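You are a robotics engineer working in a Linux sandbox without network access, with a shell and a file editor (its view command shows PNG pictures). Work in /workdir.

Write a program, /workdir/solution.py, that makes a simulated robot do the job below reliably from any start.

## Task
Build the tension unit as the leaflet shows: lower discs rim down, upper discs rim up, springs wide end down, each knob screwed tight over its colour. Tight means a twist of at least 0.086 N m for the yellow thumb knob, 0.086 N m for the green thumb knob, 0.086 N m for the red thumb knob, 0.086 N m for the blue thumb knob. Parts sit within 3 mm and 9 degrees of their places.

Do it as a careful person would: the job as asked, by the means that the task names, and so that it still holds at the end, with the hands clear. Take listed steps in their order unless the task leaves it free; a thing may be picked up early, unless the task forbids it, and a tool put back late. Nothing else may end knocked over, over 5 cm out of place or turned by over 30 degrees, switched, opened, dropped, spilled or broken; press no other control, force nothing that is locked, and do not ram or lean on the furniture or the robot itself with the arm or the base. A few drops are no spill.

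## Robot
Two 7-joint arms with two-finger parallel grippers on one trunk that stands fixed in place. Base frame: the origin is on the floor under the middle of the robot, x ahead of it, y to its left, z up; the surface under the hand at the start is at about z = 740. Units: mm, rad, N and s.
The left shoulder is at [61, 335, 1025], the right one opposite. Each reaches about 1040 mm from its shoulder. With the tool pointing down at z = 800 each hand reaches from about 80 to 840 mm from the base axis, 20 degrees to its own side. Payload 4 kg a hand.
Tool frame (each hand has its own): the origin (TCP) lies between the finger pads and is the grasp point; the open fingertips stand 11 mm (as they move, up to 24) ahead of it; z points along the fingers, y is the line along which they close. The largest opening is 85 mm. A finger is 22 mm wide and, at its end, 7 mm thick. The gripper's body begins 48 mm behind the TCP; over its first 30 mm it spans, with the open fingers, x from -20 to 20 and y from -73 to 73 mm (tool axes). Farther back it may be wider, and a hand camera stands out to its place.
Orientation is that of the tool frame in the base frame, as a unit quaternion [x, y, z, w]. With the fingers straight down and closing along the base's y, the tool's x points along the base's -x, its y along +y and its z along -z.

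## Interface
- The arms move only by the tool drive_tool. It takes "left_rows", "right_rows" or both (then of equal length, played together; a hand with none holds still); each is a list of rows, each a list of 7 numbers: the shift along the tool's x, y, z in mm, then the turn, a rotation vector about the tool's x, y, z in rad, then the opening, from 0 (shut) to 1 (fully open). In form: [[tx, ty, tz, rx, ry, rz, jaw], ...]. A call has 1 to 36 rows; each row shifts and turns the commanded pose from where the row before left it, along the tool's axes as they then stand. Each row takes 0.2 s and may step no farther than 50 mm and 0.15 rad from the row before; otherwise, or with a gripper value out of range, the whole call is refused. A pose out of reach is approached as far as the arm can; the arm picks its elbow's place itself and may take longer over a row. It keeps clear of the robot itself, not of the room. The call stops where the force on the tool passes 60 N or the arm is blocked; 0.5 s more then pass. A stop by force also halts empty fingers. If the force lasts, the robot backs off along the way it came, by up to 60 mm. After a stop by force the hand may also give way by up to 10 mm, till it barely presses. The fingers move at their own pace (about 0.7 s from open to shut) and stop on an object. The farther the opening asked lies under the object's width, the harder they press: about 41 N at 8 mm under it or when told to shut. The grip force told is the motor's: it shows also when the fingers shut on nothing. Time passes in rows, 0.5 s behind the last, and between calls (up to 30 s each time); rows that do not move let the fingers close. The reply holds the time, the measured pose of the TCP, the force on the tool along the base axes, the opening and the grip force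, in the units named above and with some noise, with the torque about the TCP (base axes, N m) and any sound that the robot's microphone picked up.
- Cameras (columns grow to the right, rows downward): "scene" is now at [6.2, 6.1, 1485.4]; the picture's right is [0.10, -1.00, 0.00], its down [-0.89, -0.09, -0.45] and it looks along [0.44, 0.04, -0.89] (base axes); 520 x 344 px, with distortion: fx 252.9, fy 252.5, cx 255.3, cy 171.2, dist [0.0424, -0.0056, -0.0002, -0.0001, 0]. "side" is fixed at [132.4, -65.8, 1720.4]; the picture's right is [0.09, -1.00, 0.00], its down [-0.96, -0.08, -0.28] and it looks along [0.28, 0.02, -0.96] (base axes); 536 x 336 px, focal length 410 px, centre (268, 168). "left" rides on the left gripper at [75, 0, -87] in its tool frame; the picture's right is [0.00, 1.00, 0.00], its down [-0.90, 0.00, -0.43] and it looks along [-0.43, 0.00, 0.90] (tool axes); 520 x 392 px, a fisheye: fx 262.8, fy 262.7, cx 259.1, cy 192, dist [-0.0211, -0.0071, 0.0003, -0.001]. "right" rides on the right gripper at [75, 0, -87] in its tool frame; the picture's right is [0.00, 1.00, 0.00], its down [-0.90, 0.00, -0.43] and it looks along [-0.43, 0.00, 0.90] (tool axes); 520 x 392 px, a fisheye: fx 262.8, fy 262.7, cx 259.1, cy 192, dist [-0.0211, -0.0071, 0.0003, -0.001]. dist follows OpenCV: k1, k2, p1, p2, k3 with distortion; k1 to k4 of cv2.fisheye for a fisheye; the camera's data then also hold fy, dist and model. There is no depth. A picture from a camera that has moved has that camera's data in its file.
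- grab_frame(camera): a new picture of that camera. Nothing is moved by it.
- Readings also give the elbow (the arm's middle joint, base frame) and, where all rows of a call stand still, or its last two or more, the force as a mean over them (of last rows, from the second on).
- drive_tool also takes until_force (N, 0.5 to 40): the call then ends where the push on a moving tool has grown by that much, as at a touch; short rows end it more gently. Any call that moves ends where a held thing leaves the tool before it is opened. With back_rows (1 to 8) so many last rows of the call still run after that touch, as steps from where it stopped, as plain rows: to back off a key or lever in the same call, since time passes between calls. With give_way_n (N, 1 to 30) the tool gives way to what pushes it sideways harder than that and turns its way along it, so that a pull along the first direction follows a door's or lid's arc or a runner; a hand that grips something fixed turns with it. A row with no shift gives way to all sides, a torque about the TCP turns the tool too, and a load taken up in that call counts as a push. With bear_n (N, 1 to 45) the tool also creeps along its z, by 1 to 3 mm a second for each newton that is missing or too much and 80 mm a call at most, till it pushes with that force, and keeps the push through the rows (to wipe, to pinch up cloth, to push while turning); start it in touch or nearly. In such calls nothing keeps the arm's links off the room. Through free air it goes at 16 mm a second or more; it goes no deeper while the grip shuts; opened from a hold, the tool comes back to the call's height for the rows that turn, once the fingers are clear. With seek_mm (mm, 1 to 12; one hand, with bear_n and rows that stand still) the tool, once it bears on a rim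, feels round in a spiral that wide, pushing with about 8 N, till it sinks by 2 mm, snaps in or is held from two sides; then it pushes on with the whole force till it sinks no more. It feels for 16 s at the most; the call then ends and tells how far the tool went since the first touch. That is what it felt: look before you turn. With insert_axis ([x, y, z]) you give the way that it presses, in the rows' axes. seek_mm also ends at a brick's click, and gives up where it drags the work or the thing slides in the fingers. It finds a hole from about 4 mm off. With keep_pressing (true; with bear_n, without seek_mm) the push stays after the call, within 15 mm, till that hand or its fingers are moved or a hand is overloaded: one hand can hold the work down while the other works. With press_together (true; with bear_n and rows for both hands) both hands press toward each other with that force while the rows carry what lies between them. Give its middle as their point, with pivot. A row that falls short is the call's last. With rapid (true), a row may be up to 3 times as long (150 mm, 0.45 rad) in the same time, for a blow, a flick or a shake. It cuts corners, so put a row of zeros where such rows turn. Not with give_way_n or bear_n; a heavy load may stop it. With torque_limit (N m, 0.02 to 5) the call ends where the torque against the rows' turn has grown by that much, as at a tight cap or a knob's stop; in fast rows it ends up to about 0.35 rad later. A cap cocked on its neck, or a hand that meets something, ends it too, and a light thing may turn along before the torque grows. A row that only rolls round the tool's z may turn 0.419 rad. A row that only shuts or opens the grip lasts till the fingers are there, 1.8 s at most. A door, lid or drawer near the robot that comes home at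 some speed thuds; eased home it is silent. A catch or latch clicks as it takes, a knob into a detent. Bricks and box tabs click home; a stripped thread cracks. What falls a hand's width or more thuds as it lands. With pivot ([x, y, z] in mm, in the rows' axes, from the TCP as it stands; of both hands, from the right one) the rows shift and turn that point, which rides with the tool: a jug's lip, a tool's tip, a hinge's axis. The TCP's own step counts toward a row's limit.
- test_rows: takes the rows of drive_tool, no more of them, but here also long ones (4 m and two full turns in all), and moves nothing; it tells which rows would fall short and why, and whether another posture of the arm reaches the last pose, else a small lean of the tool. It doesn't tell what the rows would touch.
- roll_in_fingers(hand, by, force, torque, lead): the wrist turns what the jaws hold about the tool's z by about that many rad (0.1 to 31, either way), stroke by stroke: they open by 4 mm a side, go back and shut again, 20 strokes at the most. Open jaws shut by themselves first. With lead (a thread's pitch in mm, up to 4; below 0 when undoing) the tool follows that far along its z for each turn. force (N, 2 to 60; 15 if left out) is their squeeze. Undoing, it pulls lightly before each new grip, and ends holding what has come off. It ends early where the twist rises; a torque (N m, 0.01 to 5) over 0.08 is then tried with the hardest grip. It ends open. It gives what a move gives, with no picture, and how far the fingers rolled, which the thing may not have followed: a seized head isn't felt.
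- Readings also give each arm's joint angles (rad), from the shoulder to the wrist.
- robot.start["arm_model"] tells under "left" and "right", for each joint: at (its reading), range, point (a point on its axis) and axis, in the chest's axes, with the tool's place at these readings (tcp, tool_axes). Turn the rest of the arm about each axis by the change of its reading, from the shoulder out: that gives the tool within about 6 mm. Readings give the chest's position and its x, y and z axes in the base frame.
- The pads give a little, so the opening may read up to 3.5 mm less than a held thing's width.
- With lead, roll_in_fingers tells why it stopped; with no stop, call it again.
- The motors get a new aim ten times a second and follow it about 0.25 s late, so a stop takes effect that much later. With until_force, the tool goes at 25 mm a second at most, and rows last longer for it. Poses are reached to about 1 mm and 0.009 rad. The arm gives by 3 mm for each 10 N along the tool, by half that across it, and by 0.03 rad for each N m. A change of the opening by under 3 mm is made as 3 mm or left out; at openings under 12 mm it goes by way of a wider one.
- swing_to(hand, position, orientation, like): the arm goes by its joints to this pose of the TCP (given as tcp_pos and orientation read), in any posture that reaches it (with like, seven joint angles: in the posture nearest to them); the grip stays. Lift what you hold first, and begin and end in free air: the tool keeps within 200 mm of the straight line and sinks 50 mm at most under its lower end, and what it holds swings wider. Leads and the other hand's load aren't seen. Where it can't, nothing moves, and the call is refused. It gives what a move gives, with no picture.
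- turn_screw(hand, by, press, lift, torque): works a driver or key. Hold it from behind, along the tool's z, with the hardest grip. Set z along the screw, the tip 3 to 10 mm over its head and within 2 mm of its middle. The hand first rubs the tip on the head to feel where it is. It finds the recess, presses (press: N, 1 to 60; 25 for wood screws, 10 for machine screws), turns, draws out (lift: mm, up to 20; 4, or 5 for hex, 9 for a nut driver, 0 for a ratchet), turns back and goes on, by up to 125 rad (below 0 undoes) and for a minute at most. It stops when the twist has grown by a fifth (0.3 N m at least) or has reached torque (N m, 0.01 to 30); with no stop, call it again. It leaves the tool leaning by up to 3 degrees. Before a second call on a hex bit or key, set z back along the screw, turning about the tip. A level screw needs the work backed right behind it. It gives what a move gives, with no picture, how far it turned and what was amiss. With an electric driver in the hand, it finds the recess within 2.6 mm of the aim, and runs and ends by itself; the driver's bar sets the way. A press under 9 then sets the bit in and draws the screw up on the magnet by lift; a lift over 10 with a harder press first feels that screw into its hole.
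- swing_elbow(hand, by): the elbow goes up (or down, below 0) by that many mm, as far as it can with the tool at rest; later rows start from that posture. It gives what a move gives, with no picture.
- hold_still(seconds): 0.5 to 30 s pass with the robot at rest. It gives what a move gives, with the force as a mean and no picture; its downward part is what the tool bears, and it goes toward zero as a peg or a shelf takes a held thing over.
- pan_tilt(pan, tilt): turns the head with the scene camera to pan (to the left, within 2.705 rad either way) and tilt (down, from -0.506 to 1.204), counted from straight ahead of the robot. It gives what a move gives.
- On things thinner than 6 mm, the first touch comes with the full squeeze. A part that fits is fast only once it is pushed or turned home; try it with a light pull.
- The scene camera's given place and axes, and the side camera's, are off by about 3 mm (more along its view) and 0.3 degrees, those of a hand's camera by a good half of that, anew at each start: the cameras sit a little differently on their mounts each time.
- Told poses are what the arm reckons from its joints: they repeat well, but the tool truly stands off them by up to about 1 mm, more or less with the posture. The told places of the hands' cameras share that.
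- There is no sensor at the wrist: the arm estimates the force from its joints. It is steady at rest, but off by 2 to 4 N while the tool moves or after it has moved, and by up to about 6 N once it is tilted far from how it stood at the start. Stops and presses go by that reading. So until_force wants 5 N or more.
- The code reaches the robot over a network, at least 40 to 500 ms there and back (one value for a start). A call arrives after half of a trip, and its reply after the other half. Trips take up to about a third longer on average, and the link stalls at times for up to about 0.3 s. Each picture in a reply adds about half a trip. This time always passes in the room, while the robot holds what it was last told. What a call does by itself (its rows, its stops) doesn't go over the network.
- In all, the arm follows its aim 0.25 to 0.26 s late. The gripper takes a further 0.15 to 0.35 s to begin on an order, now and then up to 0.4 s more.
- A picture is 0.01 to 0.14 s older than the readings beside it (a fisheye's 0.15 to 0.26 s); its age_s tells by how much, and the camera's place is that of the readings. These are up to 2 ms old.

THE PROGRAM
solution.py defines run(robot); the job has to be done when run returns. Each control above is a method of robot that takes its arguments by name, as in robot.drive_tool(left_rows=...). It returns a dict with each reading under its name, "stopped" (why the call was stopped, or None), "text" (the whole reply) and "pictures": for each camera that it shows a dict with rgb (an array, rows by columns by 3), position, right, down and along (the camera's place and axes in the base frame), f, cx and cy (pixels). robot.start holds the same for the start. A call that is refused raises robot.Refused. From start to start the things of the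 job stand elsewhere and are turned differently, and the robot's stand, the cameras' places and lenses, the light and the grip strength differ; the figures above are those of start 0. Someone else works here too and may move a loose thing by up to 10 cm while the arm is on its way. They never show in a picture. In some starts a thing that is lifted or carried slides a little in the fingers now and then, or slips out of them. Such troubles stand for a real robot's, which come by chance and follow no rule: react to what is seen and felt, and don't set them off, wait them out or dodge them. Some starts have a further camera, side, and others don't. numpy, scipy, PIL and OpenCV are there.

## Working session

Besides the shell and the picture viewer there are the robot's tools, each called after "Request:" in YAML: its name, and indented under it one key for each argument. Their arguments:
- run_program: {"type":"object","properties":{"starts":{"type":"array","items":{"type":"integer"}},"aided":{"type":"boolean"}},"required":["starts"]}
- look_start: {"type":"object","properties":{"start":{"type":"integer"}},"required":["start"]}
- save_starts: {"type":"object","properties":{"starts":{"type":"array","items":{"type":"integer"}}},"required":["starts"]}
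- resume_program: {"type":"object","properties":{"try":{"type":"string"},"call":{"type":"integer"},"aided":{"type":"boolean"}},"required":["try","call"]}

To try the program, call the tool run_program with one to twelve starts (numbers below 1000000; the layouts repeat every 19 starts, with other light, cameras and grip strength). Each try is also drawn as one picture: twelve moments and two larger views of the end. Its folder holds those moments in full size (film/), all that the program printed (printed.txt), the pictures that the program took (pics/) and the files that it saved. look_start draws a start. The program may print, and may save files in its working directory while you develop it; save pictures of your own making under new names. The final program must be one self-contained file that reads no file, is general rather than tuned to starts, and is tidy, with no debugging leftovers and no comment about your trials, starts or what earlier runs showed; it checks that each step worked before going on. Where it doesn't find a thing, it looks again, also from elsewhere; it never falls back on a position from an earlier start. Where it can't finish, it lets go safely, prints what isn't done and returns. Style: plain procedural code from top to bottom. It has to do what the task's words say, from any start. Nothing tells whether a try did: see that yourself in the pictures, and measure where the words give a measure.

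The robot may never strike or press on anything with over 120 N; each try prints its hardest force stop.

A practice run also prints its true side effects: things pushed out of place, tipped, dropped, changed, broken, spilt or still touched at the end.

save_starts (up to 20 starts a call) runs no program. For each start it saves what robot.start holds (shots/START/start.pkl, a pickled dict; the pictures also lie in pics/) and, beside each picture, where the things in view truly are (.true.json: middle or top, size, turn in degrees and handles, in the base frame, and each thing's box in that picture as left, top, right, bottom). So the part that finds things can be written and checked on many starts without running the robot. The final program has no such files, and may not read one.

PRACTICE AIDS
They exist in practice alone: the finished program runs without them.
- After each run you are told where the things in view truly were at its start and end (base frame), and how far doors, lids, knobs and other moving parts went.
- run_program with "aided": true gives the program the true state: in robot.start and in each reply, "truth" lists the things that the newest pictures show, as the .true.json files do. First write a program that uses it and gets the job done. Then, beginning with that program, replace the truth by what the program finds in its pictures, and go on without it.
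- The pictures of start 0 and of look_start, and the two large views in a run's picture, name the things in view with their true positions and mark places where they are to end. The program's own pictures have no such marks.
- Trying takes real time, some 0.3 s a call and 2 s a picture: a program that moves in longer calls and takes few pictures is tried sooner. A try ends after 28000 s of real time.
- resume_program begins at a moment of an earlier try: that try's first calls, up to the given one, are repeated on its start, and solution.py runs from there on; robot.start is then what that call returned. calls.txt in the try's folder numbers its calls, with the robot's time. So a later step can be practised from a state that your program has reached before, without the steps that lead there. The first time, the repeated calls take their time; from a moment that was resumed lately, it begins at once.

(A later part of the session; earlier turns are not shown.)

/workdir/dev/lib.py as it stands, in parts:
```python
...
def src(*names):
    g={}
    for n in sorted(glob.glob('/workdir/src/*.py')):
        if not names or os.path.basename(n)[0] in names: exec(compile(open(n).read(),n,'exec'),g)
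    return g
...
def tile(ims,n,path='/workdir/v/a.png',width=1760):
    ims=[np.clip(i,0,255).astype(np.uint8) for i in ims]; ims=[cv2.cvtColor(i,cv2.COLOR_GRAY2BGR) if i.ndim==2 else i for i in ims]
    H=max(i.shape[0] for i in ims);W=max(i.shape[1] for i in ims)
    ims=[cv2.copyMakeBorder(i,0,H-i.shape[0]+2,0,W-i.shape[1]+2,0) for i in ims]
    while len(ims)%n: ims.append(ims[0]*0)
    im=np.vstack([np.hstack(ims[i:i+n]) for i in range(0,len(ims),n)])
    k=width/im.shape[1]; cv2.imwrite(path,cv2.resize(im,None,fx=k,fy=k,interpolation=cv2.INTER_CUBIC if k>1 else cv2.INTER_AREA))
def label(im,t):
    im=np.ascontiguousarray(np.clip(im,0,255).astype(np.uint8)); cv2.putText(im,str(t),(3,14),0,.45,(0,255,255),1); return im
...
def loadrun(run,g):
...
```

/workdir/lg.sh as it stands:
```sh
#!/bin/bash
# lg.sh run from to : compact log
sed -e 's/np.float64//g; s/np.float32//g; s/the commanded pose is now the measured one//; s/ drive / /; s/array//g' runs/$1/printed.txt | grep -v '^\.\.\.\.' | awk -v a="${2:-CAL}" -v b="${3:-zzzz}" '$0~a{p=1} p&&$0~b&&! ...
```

```bash
cd /workdir; W=170 ./lg.sh 016_start15 CAL "STEP" | grep -v '#'; W=170 ./lg.sh 016_start15 "STEP upper disc at blue" | head -50; grep -n -i "stop" runs/016_start1/printed.txt runs/016_start15/printed.txt | grep -v "grown\|touch" | cut -c1-300 | head -20
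```

```text
CAL right [517.03 190.29 767.92   0.  ] 0.062350326617273376 [2.21 0.85 1.06] [ 0.16 -0.04  0.17]
CAL left [515.97 189.9  768.28  -0.  ] -0.0017527357631899683 [-0.17  0.04 -2.28] [0.09 0.09 0.11]
PART bar [335.97 379.9  745.1 ] 0.91 0.00
PART disc [391.97 405.9  759.1 ] 0.82 0.68
PART disc [405.97 353.9  759.1 ] 0.87 0.93
PART disc [441.97 417.9  759.1 ] 0.85 0.77
PART disc [453.97 367.9  759.1 ] 0.86 0.94
PART disc [473.97 539.9  759.1 ] 0.91 0.00
PART disc [493.97 433.9  759.1 ] 0.80 0.64
PART disc [503.97 379.9  759.1 ] 0.87 0.94
PART disc [553.97 393.9  759.1 ] 0.85 0.72
PART spring [371.97  29.9  752.1 ] 0.90 0.90
PART spring [421.97  19.9  752.1 ] 0.88 0.89
PART spring [475.97  11.9  752.1 ] 0.89 0.89
PART spring [527.97   5.9  752.1 ] 0.86 0.86
PART yellow [467.97 -32.1  752.1 ] 0.81 0.81
PART green [355.97 163.9  752.1 ] 0.85 0.00
PART red [523.97 -56.1  752.1 ] 0.80 0.40
PART blue [415.97 -26.1  752.1 ] 0.79 0.76
FOREIGN disc [545.97 447.9  759.1 ] 0.77
FOREIGN disc [473.97 599.9  759.1 ] 0.90
FOREIGN spring [ 361.97 -106.1   752.1 ] 0.74
FOREIGN spring [553.97 535.9  752.1 ] 0.94
FOREIGN spring [553.97 595.9  752.1 ] 0.94
FOREIGN spring [489.97 665.9  752.1 ] 0.93
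FOREIGN spring [551.97 665.9  752.1 ] 0.93
STEP upper disc at blue
   hands [(10.8, 'left', True)]
   #118 t=267.5 l n=16  [502.6, 598.4, 854.1] yaw 1.106 z(0.003 -0.001) op 36.0 g 0.1 F [0.7, 0.5, -0.5] Tz -0.03 q7 2.443 
   #119 pic left t=None
   near (([2., 4., 0.]), 0.93)
   #120 t=269.8 l n=3  [473.4, 540.1, 854.1] yaw 1.106 z(0.002 0.001) op 36.0 g 0.1 F [1.4, 1.2, 1.0] Tz 0.0 q7 2.353 
   #121 pic left t=None
   near (([0., 2., 0.]), 0.93)
   costs [(35.0, 0.99, 747)]
   rim -0.012820959 5.0 746.8037255313947
   fit disc [476.41 545.93 748.6 ] [0. 0. 1.] misfit 0.084 moved [  2.45   4.03 -10.5 ]
   plan namespace(cost=(263.8679700811217), pose=([479.7 , 562.38, 760.05,   1.37,  -0.24,  -1.18]), pitch=(1.9415926535897932), offset=([-4.59, -0.  , 19.78]), direct=Fa
   #122 t=275.6 l n=14  [483.3, 565.2, 821.5] yaw 1.382 z(-0.139 -0.850) op 36.0 g 0.1 F [2.5, 1.6, -0.6] Tz -0.25 q7 2.379 ['stops so far: 1, the hardest at 66 N', 'stop
MISSED
   #123 t=276.8 l n=1  [483.4, 564.6, 823.8] yaw 1.380 z(-0.144 -0.860) op 36.0 g 0.0 F [0.4, 0.2, 1.3] Tz -0.07 q7 2.375 ['stops so far: 1, the hardest at 66 N']
   hands [(278.2, 'left', False), (284.9, 'right', False)]
   #124 t=279.7 l n=6  [420.9, 574.5, 850.7] yaw 1.373 z(-0.185 -0.922) op 36.0 g 0.0 F [1.9, 2.2, -0.1] Tz -0.33 q7 2.374 ['stops so far: 1, the hardest at 66 N']
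   #125 pic left t=None
   near None
   #126 t=285.6 l n=20  [515.3, 231.5, 986.1] yaw -0.028 z(-0.002 -0.014) op 84.8 g 0.0 F [0.4, 1.8, -1.2] Tz -0.1 q7 2.546 ['stops so far: 1, the hardest at 66 N']
   #127 pic left t=None
   #128 t=288.8 l n=7  [495.6, 390.1, 979.5] yaw 0.334 z(0.000 0.000) op 84.8 g 0.2 F [0.4, 0.5, 0.4] Tz 0.1 q7 2.567 ['stops so far: 1, the hardest at 66 N']
   #129 pic left t=None
   #130 t=291.6 l n=6  [406.0, 470.3, 980.3] yaw 0.576 z(0.002 -0.001) op 84.8 g 0.1 F [1.6, 0.0, -0.1] Tz 0.06 q7 2.658 ['stops so far: 1, the hardest at 66 N']
   #131 pic left t=None
   #132 t=295.0 l n=8  [405.8, 249.9, 979.9] yaw -0.034 z(0.002 0.002) op 84.8 g 0.0 F [1.5, -0.6, 0.3] Tz 0.07 q7 2.58 ['stops so far: 1, the hardest at 66 N']
   #133 pic left t=None
   hands [(10.7, 'left', True)]
   #134 t=299.8 l n=12  [510.8, 594.0, 853.0] yaw 0.977 z(-0.002 -0.001) op 36.0 g 0.1 F [1.7, 0.8, -0.6] Tz 0.09 q7 2.342 ['stops so far: 1, the hardest at 66 N']
   #135 pic left t=None
   near (([2., 4., 0.]), 0.93)
   #136 t=302.1 l n=3  [474.4, 539.4, 854.2] yaw 0.977 z(-0.003 0.001) op 36.0 g 0.0 F [1.3, 0.3, 0.2] Tz 0.0 q7 2.246 ['stops so far: 1, the hardest at 66 N']
   #137 pic left t=None
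   near (([0., 4., 0.]), 0.93)
   costs [(38.0, 1.0, 746)]
   rim -0.015636206 5.5 746.480504692833
   fit disc [476.34 545.72 748.28] [0. 0. 1.] misfit 0.091 moved [  2.37   1.82 -10.82]
   plan namespace(cost=(263.8679559351018), pose=([479.63, 562.17, 760.05,   1.37,  -0.24,  -1.18]), pitch=(1.9415926535897932), offset=([-4.89, -0.  , 19.9 ]), direct=Fa
   #138 t=308.1 l n=16  [479.3, 564.0, 849.2] yaw 1.404 z(-0.149 -0.915) op 36.0 g 0.0 F [0.8, 2.3, -0.3] Tz -0.23 q7 2.115 ['stops so far: 1, the hardest at 66 N']
MISSED
   #139 t=309.3 l n=1  [479.4, 563.9, 849.3] yaw 1.403 z(-0.150 -0.914) op 36.0 g 0.2 F [0.8, 2.3, -0.3] Tz -0.22 q7 2.115 ['stops so far: 1, the hardest at 66 N']
   #140 t=315.3 l n=22  [514.7, 229.6, 979.2] yaw -0.026 z(0.000 0.002) op 85.2 g 0.1 F [0.8, 0.2, -0.8] Tz -0.05 q7 2.299 ['stops so far: 1, the hardest at 66 N']
   #141 pic left t=None
   #142 t=318.5 l n=7  [495.5, 389.8, 979.7] yaw 0.327 z(0.004 0.003) op 85.2 g 0.0 F [1.5, 0.2, -0.7] Tz 0.09 q7 2.288 ['stops so far: 1, the hardest at 66 N']
   #143 pic left t=None
   #144 t=321.4 l n=6  [406.2, 469.1, 980.6] yaw 0.572 z(-0.003 0.003) op 85.2 g 0.1 F [0.1, -0.4, -0.3] Tz 0.06 q7 2.26 ['stops so far: 1, the hardest at 66 N']
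   #145 pic left t=None
   #146 t=324.8 l n=8  [405.8, 250.1, 980.4] yaw -0.038 z(0.002 -0.002) op 85.2 g 0.1 F [0.4, -1.7, -0.7] Tz -0.05 q7 2.251 ['stops so far: 1, the hardest at 66 N']
   #147 pic left t=None
   #148 t=329.9 l n=14  [289.6, 590.4, 1010.4] yaw 1.446 z(-0.001 0.001) op 85.2 g 0.0 F [1.7, -0.1, -0.5] Tz 0.06 q7 1.955 ['stops so far: 1, the hardest at 66 N']
runs/016_start1/printed.txt:177:   #93 t=185.2 drive l n=6 {'until_force': 8} [517.2, 168.3, 826.3] yaw -0.102 z(0.002 -0.004) op 23.6 g 37.5 F [-1.0, 0.4, -1.1] Tz 0.07 q7 2.412 ['stopped in row 4 (left hand): the force on the tool changed by as much as was asked; the commanded pose now li']
runs/016_start1/printed.txt:198:   #105 t=207.5 drive l n=6 {'until_force': 8} [518.2, 116.1, 828.7] yaw -0.060 z(-0.004 -0.002) op 23.6 g 36.8 F [1.0, 0.0, -0.5] Tz 0.11 q7 2.293 ['stopped in row 3 (left hand): the force on the tool changed by as much as was asked; the commanded pose now li']
runs/016_start1/printed.txt:199:   #106 t=208.8 drive l n=5 {'until_force': 8} [518.3, 116.1, 828.5] yaw -0.060 z(-0.004 -0.002) op 23.6 g 36.9 F [1.3, 0.2, -1.4] Tz 0.07 q7 2.293 ['stopped in row 3 (left hand): the force on the tool changed by as much as was asked; the commanded pose now li']
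runs/016_start1/printed.txt:235:   #125 t=249.2 drive l n=14  [488.4, 462.6, 822.3] yaw 1.183 z(-0.325 -0.794) op 36.0 g 0.0 F [-1.8, 0.9, 1.6] Tz 0.33 q7 2.361 ['stops so far: 1, the hardest at 66 N', 'stopped in row 14 (left hand): the force on the tool passed its limit at 66 N (the readings are f
runs/016_start1/printed.txt:237:   #126 t=250.2 drive l n=1  [488.3, 462.5, 825.8] yaw 1.179 z(-0.330 -0.806) op 36.0 g 0.2 F [-0.9, -0.7, 5.0] Tz 0.21 q7 2.367 ['stops so far: 1, the hardest at 66 N']
runs/016_start1/printed.txt:239:   #127 t=252.7 drive l n=6  [429.9, 485.5, 850.1] yaw 1.162 z(-0.372 -0.866) op 36.0 g 0.1 F [-1.6, -0.4, 0.6] Tz 0.37 q7 2.416 ['stops so far: 1, the hardest at 66 N']
runs/016_start1/printed.txt:242:   #129 t=258.1 drive l n=20  [516.6, 132.7, 989.1] yaw -0.224 z(-0.007 -0.025) op 85.2 g 0.1 F [-0.7, 1.9, -0.4] Tz 0.14 q7 2.562 ['stops so far: 1, the hardest at 66 N']
runs/016_start1/printed.txt:244:   #131 t=260.8 drive l n=7  [497.7, 290.1, 979.9] yaw 0.106 z(0.004 0.000) op 85.2 g 0.0 F [-0.4, 0.0, -1.3] Tz 0.12 q7 2.557 ['stops so far: 1, the hardest at 66 N']
runs/016_start1/printed.txt:246:   #133 t=263.2 drive l n=6  [407.4, 370.2, 979.8] yaw 0.303 z(0.002 0.000) op 85.2 g 0.2 F [-0.7, -0.3, 0.0] Tz -0.04 q7 2.672 ['stops so far: 1, the hardest at 66 N']
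runs/016_start1/printed.txt:248:   #135 t=266.0 drive l n=8  [407.5, 149.9, 979.7] yaw -0.283 z(-0.002 0.000) op 85.2 g 0.0 F [-0.8, 0.3, -0.5] Tz 0.14 q7 2.524 ['stops so far: 1, the hardest at 66 N']
runs/016_start1/printed.txt:251:   #137 t=270.2 drive l n=11  [535.6, 466.4, 853.2] yaw 0.376 z(-0.001 0.004) op 36.4 g 0.0 F [-0.7, 0.6, -0.9] Tz -0.02 q7 2.601 ['stops so far: 1, the hardest at 66 N']
runs/016_start1/printed.txt:254:   #139 t=272.1 drive l n=3  [475.5, 441.4, 854.0] yaw 0.376 z(-0.001 0.004) op 36.4 g 0.1 F [1.9, 0.6, -0.9] Tz 0.04 q7 2.541 ['stops so far: 1, the hardest at 66 N']
runs/016_start1/printed.txt:261:   #141 t=277.3 drive l n=16  [489.7, 462.6, 823.3] yaw 1.183 z(-0.322 -0.795) op 36.4 g 0.0 F [-0.6, 1.8, 2.7] Tz 0.17 q7 2.365 ['stops so far: 2, the hardest at 67 N', 'stopped in row 16 (left hand): the force on the tool passed its limit at 67 N (the readings are f
runs/016_start1/printed.txt:263:   #142 t=278.3 drive l n=1  [489.3, 461.9, 823.9] yaw 1.178 z(-0.330 -0.809) op 36.4 g 0.0 F [-0.3, 1.3, 2.6] Tz 0.18 q7 2.37 ['stops so far: 2, the hardest at 67 N']
runs/016_start1/printed.txt:264:   #143 t=283.1 drive l n=20  [518.1, 134.1, 991.9] yaw -0.220 z(-0.018 -0.036) op 84.8 g 0.1 F [2.3, 1.3, -1.1] Tz 0.12 q7 2.583 ['stops so far: 2, the hardest at 67 N']
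runs/016_start1/printed.txt:266:   #145 t=285.7 drive l n=7  [497.7, 290.5, 979.9] yaw 0.098 z(0.004 0.002) op 84.8 g 0.1 F [-0.5, -1.3, -0.1] Tz 0.04 q7 2.576 ['stops so far: 2, the hardest at 67 N']
runs/016_start1/printed.txt:268:   #147 t=288.1 drive l n=6  [408.1, 370.0, 979.5] yaw 0.299 z(0.001 -0.004) op 84.8 g 0.2 F [-0.5, 1.5, -0.9] Tz 0.07 q7 2.691 ['stops so far: 2, the hardest at 67 N']
runs/016_start1/printed.txt:270:   #149 t=291.0 drive l n=8  [407.7, 150.0, 979.6] yaw -0.283 z(-0.000 -0.002) op 84.8 g 0.0 F [-0.2, 2.2, -1.1] Tz 0.09 q7 2.536 ['stops so far: 2, the hardest at 67 N']
runs/016_start1/printed.txt:272:   #151 t=295.9 drive l n=16  [290.9, 590.2, 1009.5] yaw 1.443 z(0.005 0.004) op 84.8 g 0.0 F [-1.2, 0.2, 0.4] Tz 0.05 q7 2.464 ['stops so far: 2, the hardest at 67 N']
runs/016_start1/printed.txt:273:   #152 t=300.7 drive r n=20  [416.6, 29.9, 978.4] yaw 0.592 z(-0.001 -0.002) op 85.2 g 0.1 F [-1.6, -0.7, -0.9] Tz 0.02 q7 2.377 ['stops so far: 2, the hardest at 67 N']
```

```bash
cd /workdir/dev; cat > t40.py <<'E'
from lib import *
g=src()
E,cal=loadrun('016_start1',g)
ims=[]
for e in E:
    if e['call'] in (122,124,128,132,159): ims.append(label(cv2.imread(e['file']),e['call']))
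ims.append(cv2.imread('/workdir/shots/1/pics/'+sorted(os.listdir('/workdir/shots/1/pics'))[0]) if False else ims[0]*0)
tile(ims,3)
E
python t40.py; ls /workdir/shots/1 /workdir/shots/1/*; python - <<'E'
import json,glob
for f in glob.glob('/workdir/shots/1/**/*scene*.true.json',recursive=True)+glob.glob('/workdir/shots/1/**/*left*.true.json',recursive=True):
    print(f)
    d=json.load(open(f))
    for t in (d if isinstance(d,list) else d.get('things',d)): print(str(t)[:220])
E
```

```text
/workdir/shots/1/start.pkl

/workdir/shots/1:
pics
start.pkl

/workdir/shots/1/pics:
000_left.json
000_left.png
000_left.true.json
000_right.json
000_right.png
000_right.true.json
000_scene.json
000_scene.png
000_scene.true.json
000_side.json
000_side.png
000_side.true.json
/workdir/shots/1/pics/000_scene.true.json
{'name': 'eyelet bar', 'centre': [405.0, 143.0, 750.0], 'size': [190.0, 12.0, 20.0], 'yaw': 116.0, 'tilt': 0, 'foot_top_z': [740.0, 760.0], 'box': [209, 177, 256, 194]}
{'name': 'tension disc', 'centre': [396.0, 307.0, 758.0], 'size': [25.0, 24.0, 5.0], 'yaw': 87.0, 'tilt': 180, 'foot_top_z': [756.0, 761.0], 'box': [188, 178, 194, 185]}
{'name': 'tension disc', 'centre': [399.0, 357.0, 761.0], 'size': [25.0, 24.0, 5.0], 'yaw': 87.0, 'tilt': 0, 'foot_top_z': [759.0, 764.0], 'box': [175, 176, 182, 181]}
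{'name': 'tension spring', 'centre': [406.0, -114.0, 757.0], 'size': [15.0, 15.0, 18.0], 'yaw': -91.0, 'tilt': 0, 'foot_top_z': [748.0, 766.0]}
{'name': 'tension disc', 'centre': [448.0, 304.0, 758.0], 'size': [25.0, 24.0, 5.0], 'yaw': 87.0, 'tilt': 180, 'foot_top_z': [756.0, 761.0], 'box': [193, 168, 199, 174]}
{'name': 'tension disc', 'centre': [451.0, 354.0, 761.0], 'size': [25.0, 24.0, 5.0], 'yaw': 87.0, 'tilt': 0, 'foot_top_z': [759.0, 764.0], 'box': [180, 165, 186, 170]}
{'name': 'tension spring', 'centre': [458.0, -115.0, 757.0], 'size': [15.0, 15.0, 18.0], 'yaw': -91.0, 'tilt': 0, 'foot_top_z': [748.0, 766.0]}
{'name': 'tension disc', 'centre': [500.0, 301.0, 758.0], 'size': [25.0, 24.0, 5.0], 'yaw': 87.0, 'tilt': 180, 'foot_top_z': [756.0, 761.0], 'box': [197, 158, 202, 163]}
{'name': 'tension disc', 'centre': [503.0, 351.0, 761.0], 'size': [25.0, 24.0, 5.0], 'yaw': 87.0, 'tilt': 0, 'foot_top_z': [759.0, 764.0], 'box': [185, 155, 191, 160]}
{'name': 'tension spring', 'centre': [509.0, -116.0, 757.0], 'size': [15.0, 15.0, 18.0], 'yaw': -91.0, 'tilt': 0, 'foot_top_z': [748.0, 766.0]}
{'name': 'tension disc', 'centre': [552.0, 298.0, 758.0], 'size': [25.0, 24.0, 5.0], 'yaw': 87.0, 'tilt': 180, 'foot_top_z': [756.0, 761.0], 'box': [201, 148, 206, 153]}
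{'name': 'tension disc', 'centre': [555.0, 347.0, 761.0], 'size': [25.0, 24.0, 5.0], 'yaw': 87.0, 'tilt': 0, 'foot_top_z': [759.0, 764.0], 'box': [189, 146, 195, 151]}
{'name': 'tension spring', 'centre': [561.0, -118.0, 757.0], 'size': [15.0, 15.0, 18.0], 'yaw': -91.0, 'tilt': 0, 'foot_top_z': [748.0, 766.0]}
{'name': 'yellow thumb knob', 'centre': [508.0, -166.0, 757.0], 'size': [26.0, 24.0, 18.0], 'yaw': -91.0, 'tilt': 0, 'foot_top_z': [748.0, 766.0], 'box': [307, 166, 315, 174]}
{'name': 'green thumb knob', 'centre': [352.0, -3.0, 749.0], 'size': [26.0, 24.0, 18.0], 'yaw': -86.0, 'tilt': 0, 'foot_top_z': [740.0, 758.0], 'box': [265, 197, 271, 204]}
{'name': 'red thumb knob', 'centre': [634.0, -160.0, 749.0], 'size': [26.0, 24.0, 18.0], 'yaw': -130.0, 'tilt': 0, 'foot_top_z': [740.0, 758.0], 'box': [305, 144, 311, 151]}
/workdir/shots/1/pics/000_left.true.json
{'name': 'eyelet bar', 'centre': [405.0, 143.0, 750.0], 'size': [190.0, 12.0, 20.0], 'yaw': 116.0, 'tilt': 0, 'foot_top_z': [740.0, 760.0], 'box': [198, 79, 318, 138]}
{'name': 'tension disc', 'centre': [396.0, 307.0, 758.0], 'size': [25.0, 24.0, 5.0], 'yaw': 87.0, 'tilt': 180, 'foot_top_z': [756.0, 761.0], 'box': [354, 98, 371, 117]}
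{'name': 'tension disc', 'centre': [399.0, 357.0, 761.0], 'size': [25.0, 24.0, 5.0], 'yaw': 87.0, 'tilt': 0, 'foot_top_z': [759.0, 764.0], 'box': [384, 104, 400, 122]}
{'name': 'tension spring', 'centre': [406.0, -114.0, 757.0], 'size': [15.0, 15.0, 18.0], 'yaw': -91.0, 'tilt': 0, 'foot_top_z': [748.0, 766.0], 'box': [96, 113, 108, 123]}
{'name': 'tension disc', 'centre': [448.0, 304.0, 758.0], 'size': [25.0, 24.0, 5.0], 'yaw': 87.0, 'tilt': 180, 'foot_top_z': [756.0, 761.0], 'box': [350, 132, 365, 148]}
{'name': 'tension disc', 'centre': [451.0, 354.0, 761.0], 'size': [25.0, 24.0, 5.0], 'yaw': 87.0, 'tilt': 0, 'foot_top_z': [759.0, 764.0], 'box': [379, 136, 394, 152]}
{'name': 'tension spring', 'centre': [458.0, -115.0, 757.0], 'size': [15.0, 15.0, 18.0], 'yaw': -91.0, 'tilt': 0, 'foot_top_z': [748.0, 766.0], 'box': [100, 143, 111, 153]}
{'name': 'tension disc', 'centre': [500.0, 301.0, 758.0], 'size': [25.0, 24.0, 5.0], 'yaw': 87.0, 'tilt': 180, 'foot_top_z': [756.0, 761.0], 'box': [345, 162, 359, 178]}
{'name': 'tension disc', 'centre': [503.0, 351.0, 761.0], 'size': [25.0, 24.0, 5.0], 'yaw': 87.0, 'tilt': 0, 'foot_top_z': [759.0, 764.0], 'box': [373, 167, 387, 181]}
{'name': 'tension spring', 'centre': [509.0, -116.0, 757.0], 'size': [15.0, 15.0, 18.0], 'yaw': -91.0, 'tilt': 0, 'foot_top_z': [748.0, 766.0], 'box': [105, 171, 115, 181]}
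{'name': 'tension disc', 'centre': [552.0, 298.0, 758.0], 'size': [25.0, 24.0, 5.0], 'yaw': 87.0, 'tilt': 180, 'foot_top_z': [756.0, 761.0], 'box': [339, 192, 353, 205]}
{'name': 'tension disc', 'centre': [555.0, 347.0, 761.0], 'size': [25.0, 24.0, 5.0], 'yaw': 87.0, 'tilt': 0, 'foot_top_z': [759.0, 764.0], 'box': [366, 194, 379, 208]}
{'name': 'tension spring', 'centre': [561.0, -118.0, 757.0], 'size': [15.0, 15.0, 18.0], 'yaw': -91.0, 'tilt': 0, 'foot_top_z': [748.0, 766.0], 'box': [111, 197, 121, 208]}
{'name': 'yellow thumb knob', 'centre': [508.0, -166.0, 757.0], 'size': [26.0, 24.0, 18.0], 'yaw': -91.0, 'tilt': 0, 'foot_top_z': [748.0, 766.0], 'box': [82, 168, 97, 184]}
{'name': 'green thumb knob', 'centre': [352.0, -3.0, 749.0], 'size': [26.0, 24.0, 18.0], 'yaw': -86.0, 'tilt': 0, 'foot_top_z': [740.0, 758.0], 'box': [151, 68, 171, 87]}
{'name': 'red thumb knob', 'centre': [634.0, -160.0, 749.0], 'size': [26.0, 24.0, 18.0], 'yaw': -130.0, 'tilt': 0, 'foot_top_z': [740.0, 758.0], 'box': [103, 223, 116, 238]}
```

View /workdir/v/a.png

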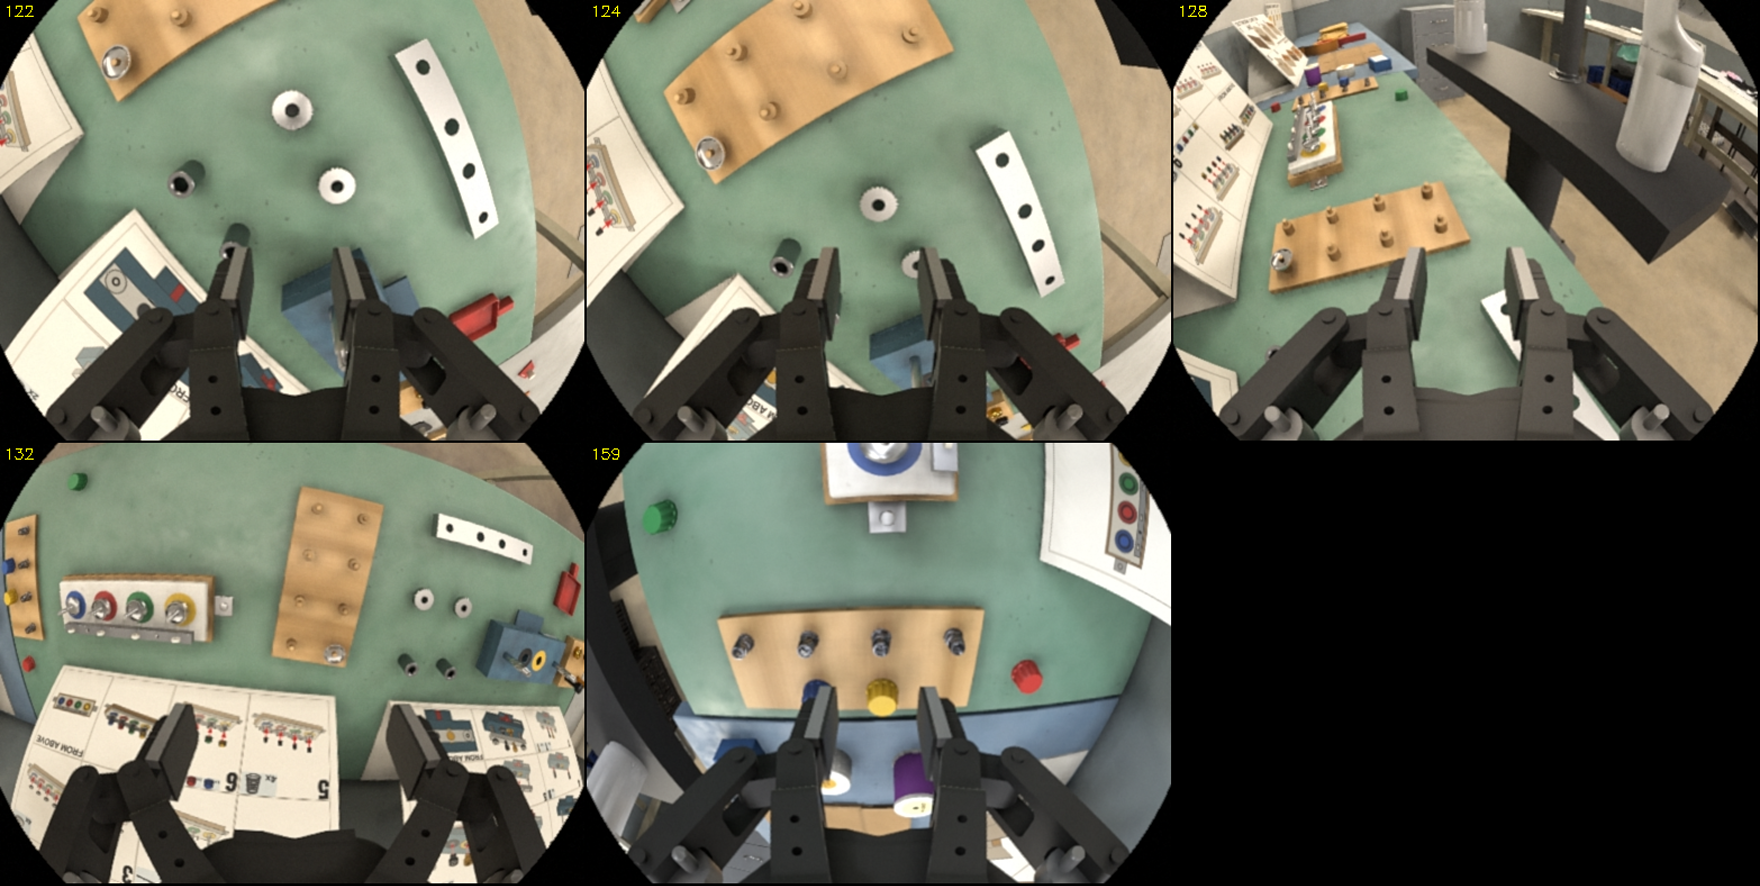

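```bash
cd /workdir; for s in 2 3 5 6 8 9 10 11 12 13; do echo "== $s"; grep -n -E "LOST|MISSED|near None|seek|slid|leaves|left the|thud|sound" runs/016_start$s/printed.txt | sed -e 's/np.float64//g' | cut -c1-190 | head -14; done
```

```text
== 2
198:   #107 t=202.8 drive l n=2 {'bear_n': 8, 'seek_mm': 5, 'insert_axis': [-0.0019316244962013054, 0.0020677389684724853, 0.9999959966331685]} [464.3, 66.2, 800.3] yaw -0.076 z(0.018 -0.003
== 3
131:MISSED
196:   near None
213:MISSED
241:MISSED
249:   near None
== 5
438:   #260 t=815.3 drive r n=2 {'bear_n': 8, 'seek_mm': 5, 'insert_axis': [-0.0007457658295295281, 0.0018554173989367337, 0.9999980006278029]} [468.1, 66.1, 833.8] yaw 0.773 z(-0.007 -0.009
== 6
386:MISSED
453:   #262 t=769.4 drive l n=2 {'bear_n': 8, 'seek_mm': 5, 'insert_axis': [0.01961360478946155, -0.03920921911386965, 0.9990385095899174]} [465.8, 165.3, 831.8] yaw -1.370 z(0.054 -0.019) o
== 8
252:   #134 t=246.2 drive l n=2 {'bear_n': 8, 'seek_mm': 5, 'insert_axis': [-2.3999040038399125e-05, -0.003999840006399744, 0.9999920003199873]} [716.2, 63.7, 801.7] yaw -0.010 z(0.006 -0.00
367:MISSED
== 9
== 10
== 11
96:   #51 t=97.1 drive l n=2 {'bear_n': 8, 'seek_mm': 5, 'insert_axis': [-0.0019757115461142677, 0.002023704539137286, 0.9999960005839148]} [467.8, 218.4, 793.5] yaw -0.030 z(0.008 -0.006) o
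184:   #98 t=176.9 drive l n=9  [465.0, 217.0, 852.1] yaw -0.024 z(-0.002 0.002) op 0.0 g 35.5 F [0.3, -2.4, -0.8] Tz -0.13 q7 2.283 ['stopped in row 9 (left hand): the held thing left the t
185:LOST [465.   217.   852.1   -0.02  -0.     0.  ]
192:   near None
258:   #135 t=235.9 drive l n=7  [466.0, 165.9, 843.6] yaw -0.008 z(0.000 0.002) op 0.0 g 34.0 F [0.9, -0.4, -1.3] Tz -0.12 q7 2.154 ['stopped in row 7 (left hand): the held thing left the t
259:LOST [466.   165.9  843.6   -0.01   0.     0.  ]
266:   near None
270:   near None
298:   near None
348:   near None
361:   near None
374:   near None
387:   near None
400:   near None
== 12
178:   #96 t=184.4 drive l n=2 {'bear_n': 8, 'seek_mm': 5, 'insert_axis': [-0.00199067421097549, 0.0001858762064465068, 0.9999980013311134]} [517.3, 118.2, 801.6] yaw -0.202 z(-0.013 0.007) 
211:   #114 t=215.1 drive l n=2 {'bear_n': 8, 'seek_mm': 5, 'insert_axis': [0.002139722476593658, 0.0018514904498120992, 0.9999959967774058]} [514.7, 65.7, 801.7] yaw -0.154 z(0.024 0.000) o
241:   near None
269:   #151 t=282.3 drive l n=2 {'bear_n': 8, 'seek_mm': 5, 'insert_axis': [-0.0020791579410338813, -0.003958396849276044, 0.9999900040483606]} [514.5, -37.1, 801.4] yaw -0.032 z(0.026 -0.00
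357:   near None
370:   near None
== 13
154:MISSED
202:   near None
209:   near None
216:   near None
```

```bash
cd /workdir; W=260 ./lg.sh 016_start11 "STEP upper disc at blue" | head -24;  W=260 ./lg.sh 016_start11 CAL STEP | grep -v '#'
```

```text
STEP upper disc at blue
   #176 t=298.7 l n=8  [466.2, 180.8, 981.1] yaw -0.162 z(-0.004 0.000) op 85.2 g 0.2 F [1.2, -2.8, -0.8] Tz -0.09 q7 2.508 
   #177 pic left t=None
   #178 t=300.8 l n=7  [446.0, 340.2, 980.3] yaw 0.218 z(0.004 0.000) op 85.2 g 0.1 F [0.3, -1.0, -0.9] Tz -0.16 q7 2.58 
   #179 pic left t=None
   #180 t=302.7 l n=6  [355.5, 420.3, 980.6] yaw 0.491 z(-0.003 0.003) op 85.2 g 0.1 F [1.0, -0.1, -2.1] Tz -0.19 q7 2.759 
   #181 pic left t=None
   #182 t=305.2 l n=9  [355.5, 199.8, 980.0] yaw -0.220 z(-0.000 -0.004) op 85.2 g 0.1 F [-0.4, -2.4, -0.7] Tz -0.17 q7 2.62 
   #183 pic left t=None
   #184 t=309.6 l n=16  [289.6, 590.3, 1009.9] yaw 1.443 z(0.000 0.006) op 85.2 g 0.1 F [-0.4, -1.8, -1.6] Tz -0.13 q7 2.417 
   #185 t=314.6 r n=21  [366.9, 80.6, 978.4] yaw 0.737 z(-0.002 -0.001) op 85.2 g 0.0 F [1.2, 0.3, 0.2] Tz 0.19 q7 2.421 
   #186 pic right t=None
   #187 t=316.9 r n=8  [471.3, -100.2, 979.8] yaw 0.315 z(-0.000 0.002) op 85.2 g 0.0 F [1.2, 0.5, 0.9] Tz 0.13 q7 2.424 
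   #188 pic right t=None
   #189 t=318.8 r n=6  [375.7, -79.9, 979.8] yaw 0.474 z(-0.001 -0.002) op 85.2 g 0.0 F [0.7, -0.1, 1.2] Tz 0.11 q7 2.377 
   #190 pic right t=None
   hands [(43.0, 'left', True), (39.7, 'right', True)]
   #191 t=324.5 r n=20  [457.0, -52.3, 853.6] yaw -1.616 z(-0.003 0.000) op 35.6 g 0.0 F [0.9, -0.2, 0.4] Tz 0.22 q7 0.599 
   #192 pic right t=None
   near (([6., 4., 0.]), 0.66)
   #193 t=325.9 r n=3  [459.9, 12.6, 854.2] yaw -1.616 z(-0.001 -0.001) op 35.6 g 0.1 F [0.4, 0.9, 1.6] Tz 0.03 q7 0.525 
   #194 pic right t=None
   near None
   #195 t=331.1 r n=22  [365.5, 80.7, 978.9] yaw 0.732 z(0.002 0.001) op 85.2 g 0.1 F [0.6, -0.3, 1.1] Tz 0.09 q7 2.417 
CAL right [467.29 140.81 768.04  -0.  ] -0.07444010727893183 [ 0.19  0.01 -2.14] [-0.11 -0.1   0.11]
CAL left [465.8  140.45 768.14   0.  ] 0.0004333269564353729 [-0.07  0.77 -0.24] [ 0.21  0.29 -0.23]
PART bar [363.8  126.45 745.09] 0.90 0.00
PART disc [345.8  342.45 759.09] 0.76 0.68
PART disc [367.8  294.45 759.09] 0.86 0.94
PART disc [393.8  364.45 759.09] 0.80 0.77
PART disc [413.8  316.45 759.09] 0.84 0.94
PART disc [441.8  388.45 759.09] 0.78 0.78
PART disc [461.8  340.45 759.09] 0.84 0.93
PART disc [489.8  410.45 759.09] 0.75 0.51
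PART disc [507.8  362.45 759.09] 0.82 0.66
PART spring [349.8  -31.55 752.09] 0.89 0.89
PART spring [401.8  -33.55 752.09] 0.89 0.89
PART spring [455.8  -35.55 752.09] 0.85 0.85
PART spring [505.8  -33.55 752.09] 0.87 0.87
PART yellow [ 451.8  -109.55  752.09] 0.84 0.40
PART green [279.8   28.45 752.09] 0.80 0.00
PART red [611.8  -99.55 752.09] 0.65 0.04
PART blue [399.8  -81.55 752.09] 0.78 0.74
FOREIGN disc [423.8  492.45 759.09] 0.91
FOREIGN disc [423.8  550.45 759.09] 0.89
FOREIGN spring [ 703.8  -151.55  752.09] 0.80
FOREIGN spring [503.8  486.45 752.09] 0.93
FOREIGN spring [503.8  546.45 752.09] 0.94
FOREIGN spring [501.8  616.45 752.09] 0.94
FOREIGN spring [437.8  616.45 752.09] 0.93
FOREIGN spring [597.8  562.45 752.09] 0.79
```

```bash
cd /workdir; sed -n '172,200p;246,300p' runs/016_start11/printed.txt | sed -e 's/np.float64//g; s/the commanded pose is now the measured one//; s/array//g' | cut -c1-250
```

```text
   #92 pic left t=None
   near (([ 0.  ,  0.  , -5.09]), 0.87)
   #93 t=167.7 drive l n=3  [343.9, 337.8, 854.8] yaw 1.958 z(-0.004 0.001) op 35.6 g 0.0 F [0.2, -0.7, -0.8] Tz -0.14 q7 0.969 
   #94 pic left t=None
   near (([-2.  ,  2.  , -5.09]), 0.89)
   costs [(21.0, 1.0, 766)]
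   rim 0.18880081 -1.5 765.6091538073551
   fit disc [344.43 338.48 763.81] [-0. -0. -1.] misfit 0.052 moved [ 2.11 -1.53  4.72]
   plan namespace(cost=(7.498740434295014), pose=([344.43, 338.48, 781.81,   0.4 ,   0.  ,   0.  ]), pitch=(0.0), offset=([ 0.,  0., 18.]), direct=True)
   #95 t=172.0 drive l n=16  [343.7, 338.3, 804.3] yaw 0.403 z(-0.002 -0.002) op 35.6 g 0.0 F [0.5, -1.9, -1.0] Tz -0.15 q7 2.026 
   #96 t=173.6 drive l n=5 {'until_force': 12} [344.8, 338.7, 781.9] yaw 0.405 z(-0.002 -0.002) op 35.6 g 0.0 F [0.7, -2.1, -0.7] Tz -0.09 q7 1.939 
   #97 t=174.8 drive l n=1  [344.8, 338.6, 782.0] yaw 0.397 z(-0.002 -0.002) op 24.8 g 44.1 F [0.7, -1.9, -0.2] Tz -0.12 q7 1.946 
   #98 t=176.9 drive l n=9  [465.0, 217.0, 852.1] yaw -0.024 z(-0.002 0.002) op 0.0 g 35.5 F [0.3, -2.4, -0.8] Tz -0.13 q7 2.283 ['stopped in row 9 (left hand): the held thing left the tool; ']
LOST [465.   217.   852.1   -0.02  -0.     0.  ]
   hook lost
   #99 pic left t=None
   #100 pic scene t=None
   hands [(248.9, 'left', True), (258.2, 'right', True)]
   #101 t=184.1 drive l n=29  [396.4, 239.2, 856.2] yaw 2.830 z(0.372 -0.118) op 36.0 g 0.0 F [0.5, -0.9, 1.6] Tz -0.02 q7 0.126 
   #102 pic left t=None
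   near None
   hands [(10.1, 'left', True), (44.3, 'right', True)]
   #103 t=187.4 drive l n=11  [365.5, 423.2, 854.1] yaw 2.029 z(0.001 0.002) op 36.0 g 0.0 F [0.2, -0.3, -0.2] Tz -0.14 q7 1.107 
   #104 pic left t=None
   near (([-2., -4.,  0.]), 0.88)
   #105 t=188.9 drive l n=3  [394.2, 364.2, 854.3] yaw 2.029 z(-0.001 0.003) op 36.0 g 0.0 F [-0.4, -1.6, -2.5] Tz 0.06 q7 0.908 
   #106 pic left t=None
   near (([-4., -2.,  0.]), 0.88)
   costs [(24.4, 1.0, 765)]
   #129 pic left t=None
   near (([-8.,  2.,  0.]), 0.87)
   #130 t=228.8 drive l n=3  [412.5, 231.1, 854.1] yaw -0.034 z(-0.004 0.000) op 36.0 g 0.2 F [-0.3, -3.0, -0.7] Tz -0.12 q7 2.25 
   #131 pic left t=None
   near (([-8., -2.,  0.]), 0.9)
   costs [(3.6, 0.99, 743)]
   rim 0.23436499 -4.0 743.0149553597872
   fit disc [409.29 228.23 741.21] [-0. -0. -1.] misfit 0.011 moved [  5.53  -0.7  -17.88]
   plan namespace(cost=(0.9450000000000001), pose=([409.29, 228.23, 765.09,  -0.04,   0.  ,   0.  ]), pitch=(0.0), offset=([ 0.  ,  0.  , 23.88]), direct=True)
   #132 t=230.8 drive l n=4  [409.1, 228.3, 795.9] yaw -0.042 z(-0.006 0.000) op 36.0 g 0.1 F [-0.3, -0.6, -0.7] Tz -0.2 q7 2.121 
   #133 t=232.8 drive l n=7 {'until_force': 12} [409.7, 228.1, 764.8] yaw -0.040 z(0.004 -0.000) op 36.0 g 0.0 F [-0.5, -0.4, -1.7] Tz -0.1 q7 2.032 
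   #134 t=234.0 drive l n=1  [409.6, 228.3, 765.7] yaw -0.040 z(0.004 -0.000) op 23.6 g 43.6 F [-0.7, -0.6, -2.0] Tz -0.14 q7 2.035 
   #135 t=235.9 drive l n=7  [466.0, 165.9, 843.6] yaw -0.008 z(0.000 0.002) op 0.0 g 34.0 F [0.9, -0.4, -1.3] Tz -0.12 q7 2.154 ['stopped in row 7 (left hand): the held thing left the tool; ']
LOST [466.   165.9  843.6   -0.01   0.     0.  ]
   hook lost
   #136 pic left t=None
   #137 pic scene t=None
   hands [(413.2, 'left', True), (422.5, 'right', True)]
   #138 t=239.6 drive l n=12  [425.2, 209.5, 854.4] yaw 0.767 z(-0.026 -0.026) op 36.0 g 0.1 F [-0.6, -1.7, 1.3] Tz -0.19 q7 1.625 
   #139 pic left t=None
   near None
   hands [(31.0, 'left', True), (50.4, 'right', True)]
   #140 t=243.0 drive l n=11  [461.6, 326.1, 855.3] yaw 1.645 z(-0.013 0.197) op 36.0 g 0.0 F [-0.1, -2.7, -1.5] Tz -0.13 q7 0.946 
   #141 pic left t=None
   near None
   hands [(19.3, 'left', True), (50.4, 'right', True)]
   #142 t=247.1 drive l n=15  [500.8, 403.6, 853.1] yaw 0.265 z(-0.004 -0.001) op 36.0 g 0.1 F [-0.4, -0.5, -2.9] Tz -0.02 q7 2.505 
   #143 pic left t=None
   near (([ 0., -4.,  0.]), 0.84)
   #144 t=248.4 drive l n=3  [437.8, 386.8, 854.0] yaw 0.265 z(-0.002 -0.000) op 36.0 g 0.0 F [0.4, 0.2, -0.5] Tz -0.11 q7 2.45 
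   #145 pic left t=None
   near (([ 0., -4.,  0.]), 0.89)
   costs [(32.8, 1.0, 761)]
   rim 0.30301 -2.0 760.7080100693879
   fit disc [437.62 384.45 758.91] [-0. -0. -1.] misfit 0.086 moved [-0.14  1.52 -0.18]
   plan namespace(cost=(0.7500000000000001), pose=([437.62, 384.45, 776.91,   0.26,   0.  ,   0.  ]), pitch=(0.0), offset=([ 0.,  0., 18.]), direct=True)
   #146 t=250.4 drive l n=4  [437.2, 383.8, 797.7] yaw 0.257 z(-0.002 -0.002) op 36.0 g 0.0 F [-1.3, -1.7, -0.1] Tz -0.06 q7 2.342 
   #147 t=252.0 drive l n=5 {'until_force': 12} [437.5, 384.6, 776.7] yaw 0.255 z(0.000 -0.002) op 36.0 g 0.0 F [0.9, -2.3, -0.3] Tz -0.24 q7 2.3 
   #148 t=253.4 drive l n=1  [437.5, 384.6, 776.8] yaw 0.257 z(0.000 -0.002) op 24.4 g 43.7 F [0.9, -2.1, -0.2] Tz -0.23 q7 2.3 
   #149 t=256.0 drive l n=10  [465.6, 165.8, 833.4] yaw -0.012 z(0.002 -0.002) op 24.4 g 44.4 F [1.0, -1.0, -0.9] Tz -0.11 q7 2.162 
   hook over
   #150 pic left t=None
   #151 t=257.9 drive l n=6 {'until_force': 8} [466.3, 166.6, 804.4] yaw -0.012 z(-0.000 -0.002) op 24.4 g 43.9 F [0.3, -2.0, -1.8] Tz -0.08 q7 2.124 
   #152 t=259.1 drive l n=1  [466.3, 166.6, 804.4] yaw -0.012 z(-0.000 -0.002) op 32.8 g 0.0 F [-0.1, -1.4, -1.5] Tz -0.09 q7 2.124 
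STEP upper disc at red
   hands [(278.4, 'left', False), (283.7, 'right', False)]
   #153 t=264.8 drive l n=23  [429.5, 435.8, 849.4] yaw 1.325 z(-0.227 -0.904) op 36.0 g 0.1 F [-0.2, 2.3, -1.8] Tz -0.01 q7 2.258 
   #154 pic left t=None
   near (([ -20. , -122. ,  -10.5]), 0.82)
   hands [(13.3, 'left', True), (30.4, 'right', True)]
   #155 t=269.1 drive l n=16  [456.5, 347.7, 854.3] yaw 1.687 z(0.003 0.000) op 36.0 g 0.1 F [-1.0, -1.5, -1.2] Tz -0.16 q7 1.203 
   #156 pic left t=None
   near None
   #157 t=273.5 drive l n=18  [466.3, 180.6, 979.7] yaw -0.158 z(0.004 -0.000) op 85.2 g 0.0 F [1.1, -0.1, -0.1] Tz -0.12 q7 2.491 
   #158 pic left t=None
```

```bash
cd /workdir; f(){ sed -n "$2" runs/016_start$1/printed.txt | sed -e 's/np.float64//g; s/the commanded pose is now the measured one//; s/array//g' | cut -c1-200; echo ......; }; f 3 '118,145p'; f 3 '192,200p;206,215p;234,252p'
```

```text
   #63 t=118.3 drive l n=19  [563.3, 478.0, 854.0] yaw 1.578 z(-0.003 -0.003) op 36.0 g 0.1 F [0.1, -3.1, -0.7] Tz -0.12 q7 1.848 
   #64 pic left t=None
   near (([0., 2., 0.]), 0.92)
   #65 t=119.7 drive l n=3  [563.7, 412.6, 854.3] yaw 1.576 z(-0.001 0.001) op 36.0 g 0.0 F [-0.8, 1.4, -0.8] Tz -0.11 q7 1.737 
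   #66 pic left t=None
   near (([-2.,  2.,  0.]), 0.92)
   costs [(6.1, 1.0, 761)]
   rim -0.29662943 4.0 760.7309163176418
   fit disc [563.18 413.   762.53] [0. 0. 1.] misfit 0.015 moved [ 1.32 -1.62  3.51]
   plan namespace(cost=(3.491322631997773), pose=([563.18, 413.  , 780.53,   0.28,   0.  ,   0.  ]), pitch=(0.0), offset=([ 0.,  0., 18.]), direct=True)
   #67 t=123.5 drive l n=14  [562.8, 413.5, 802.6] yaw 0.273 z(0.000 -0.002) op 36.0 g 0.1 F [-1.6, 0.0, 0.4] Tz -0.15 q7 2.789 
   #68 t=125.1 drive l n=5 {'until_force': 12} [563.2, 412.9, 780.2] yaw 0.275 z(0.001 -0.004) op 36.0 g 0.1 F [-1.2, -1.8, 2.0] Tz -0.03 q7 2.775 
   #69 t=126.4 drive l n=1  [564.3, 414.3, 785.2] yaw 0.281 z(0.003 0.005) op 5.2 g 32.9 F [-1.5, 0.6, 6.7] Tz -0.05 q7 2.766 
MISSED
   #70 t=128.0 drive l n=1  [564.2, 414.3, 785.2] yaw 0.281 z(0.003 0.005) op 36.0 g 0.1 F [-1.1, -0.4, -0.8] Tz -0.06 q7 2.766 
   hands [(16.6, 'left', True)]
   #71 t=130.0 drive l n=6  [599.1, 474.9, 854.6] yaw 0.273 z(-0.004 0.001) op 36.0 g 0.0 F [-1.2, -1.1, 0.9] Tz 0.05 q7 2.92 
   #72 pic left t=None
   near (([0., 4., 0.]), 0.9)
   #73 t=131.5 drive l n=3  [616.1, 416.5, 854.0] yaw 0.271 z(-0.004 0.001) op 36.0 g 0.1 F [-0.1, 0.6, 0.8] Tz 0.01 q7 2.812 
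   #74 pic left t=None
   near (([-2.,  2.,  0.]), 0.9)
   costs [(3.6, 1.0, 756)]
   rim -0.21175146 5.5 756.4184816402446
   fit disc [614.9  419.85 758.22] [0. 0. 1.] misfit 0.010 moved [ 1.03  1.23 -0.8 ]
   plan namespace(cost=(15.208986065962478), pose=([614.9 , 419.85, 776.22,   0.41,   0.  ,   0.  ]), pitch=(0.0), offset=([ 0.,  0., 18.]), direct=True)
   #75 t=133.5 drive l n=5  [615.4, 419.7, 798.6] yaw 0.401 z(0.001 0.004) op 36.0 g 0.1 F [-1.8, 0.3, 0.6] Tz -0.12 q7 2.679 
   #76 t=135.1 drive l n=5 {'until_force': 12} [615.1, 419.5, 776.3] yaw 0.401 z(0.001 0.004) op 36.0 g 0.2 F [-0.3, -0.8, -0.3] Tz -0.13 q7 2.669 
......
   fit disc [609.15 468.63 763.12] [-0. -0. -1.] misfit 0.025 moved [ 1.28 -1.99  4.1 ]
   hands [(281.7, 'left', False), (287.8, 'right', False)]
   #98 t=165.3 drive l n=24  [442.6, 504.1, 854.0] yaw 0.939 z(-0.581 -0.624) op 35.7 g 0.1 F [0.5, 0.9, -1.0] Tz -0.14 q7 2.524 
   #99 pic left t=None
   near None
   hands [(279.7, 'left', False), (286.5, 'right', False)]
   #100 t=168.6 drive l n=10  [452.4, 492.1, 849.7] yaw 1.307 z(-0.244 -0.900) op 35.7 g 0.0 F [0.6, 0.6, -1.4] Tz -0.15 q7 2.45 
   #101 pic left t=None
   near (([-54.  ,  -6.  ,  -5.58]), 0.81)
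   #105 pic left t=None
   near (([2., 6., 0.]), 0.91)
   costs [(21.8, 1.0, 768)]
   rim 0.12796545 -2.5 767.8315226027369
   fit disc [454.17 454.89 766.03] [-0. -0. -1.] misfit 0.049 moved [ 0.33 -5.32  7.01]
   plan namespace(cost=(265.3571431791495), pose=([465.73, 467.05, 772.55,   0.81,  -0.83,  -0.87]), pitch=(1.9415926535897932), offset=([ 0., -0., 18.]), direct=False)
   #106 t=177.0 drive l n=16  [464.4, 465.4, 852.6] yaw 0.864 z(-0.591 -0.633) op 35.7 g 0.0 F [1.4, 0.9, -1.4] Tz -0.16 q7 2.539 
MISSED
   #107 t=177.7 drive l n=1  [464.4, 465.7, 852.4] yaw 0.864 z(-0.592 -0.632) op 35.7 g 0.0 F [1.5, 1.0, -1.5] Tz -0.18 q7 2.539 
   hands [(279.1, 'left', False), (285.1, 'right', False)]
   #119 pic left t=None
   near (([-6.,  0.,  0.]), 0.92)
   costs [(6.0, 1.0, 766)]
   rim 0.38320255 -4.0 766.401681389476
   fit disc [556.56 464.39 764.6 ] [-0. -0. -1.] misfit 0.013 moved [ 0.81 -4.01  5.58]
   plan namespace(cost=(265.043892577208), pose=([561.22, 480.51, 771.12,   1.29,  -0.33,  -1.15]), pitch=(1.9415926535897932), offset=([ 0., -0., 18.]), direct=False)
   #120 t=196.2 drive l n=14  [561.3, 481.6, 850.2] yaw 1.305 z(-0.236 -0.874) op 35.7 g 0.1 F [1.3, 0.6, -0.5] Tz -0.24 q7 2.094 
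MISSED
   #121 t=196.9 drive l n=1  [561.4, 481.5, 850.3] yaw 1.303 z(-0.238 -0.874) op 35.7 g 0.0 F [1.3, 0.6, -0.3] Tz -0.24 q7 2.094 
   hands [(279.9, 'left', False), (300.6, 'right', False)]
   #122 t=202.7 drive l n=24  [535.7, 504.2, 849.6] yaw 2.702 z(0.844 -0.397) op 35.7 g 0.2 F [-1.5, -0.2, 1.5] Tz 0.34 q7 1.778 
   #123 pic left t=None
   near (([ 2. ,  0. , -4.1]), 0.9)
   #124 t=204.2 drive l n=4  [594.4, 475.9, 849.7] yaw 2.700 z(0.843 -0.398) op 35.7 g 0.0 F [-1.7, -0.3, 2.1] Tz 0.33 q7 1.731 
   #125 pic left t=None
   near None
   hands [(16.2, 'left', True)]
   #126 t=209.2 drive l n=20  [554.2, 477.5, 854.3] yaw 1.708 z(0.006 0.000) op 35.7 g 0.0 F [-1.5, -0.6, 1.1] Tz -0.09 q7 1.522 
   #127 pic left t=None
......
```

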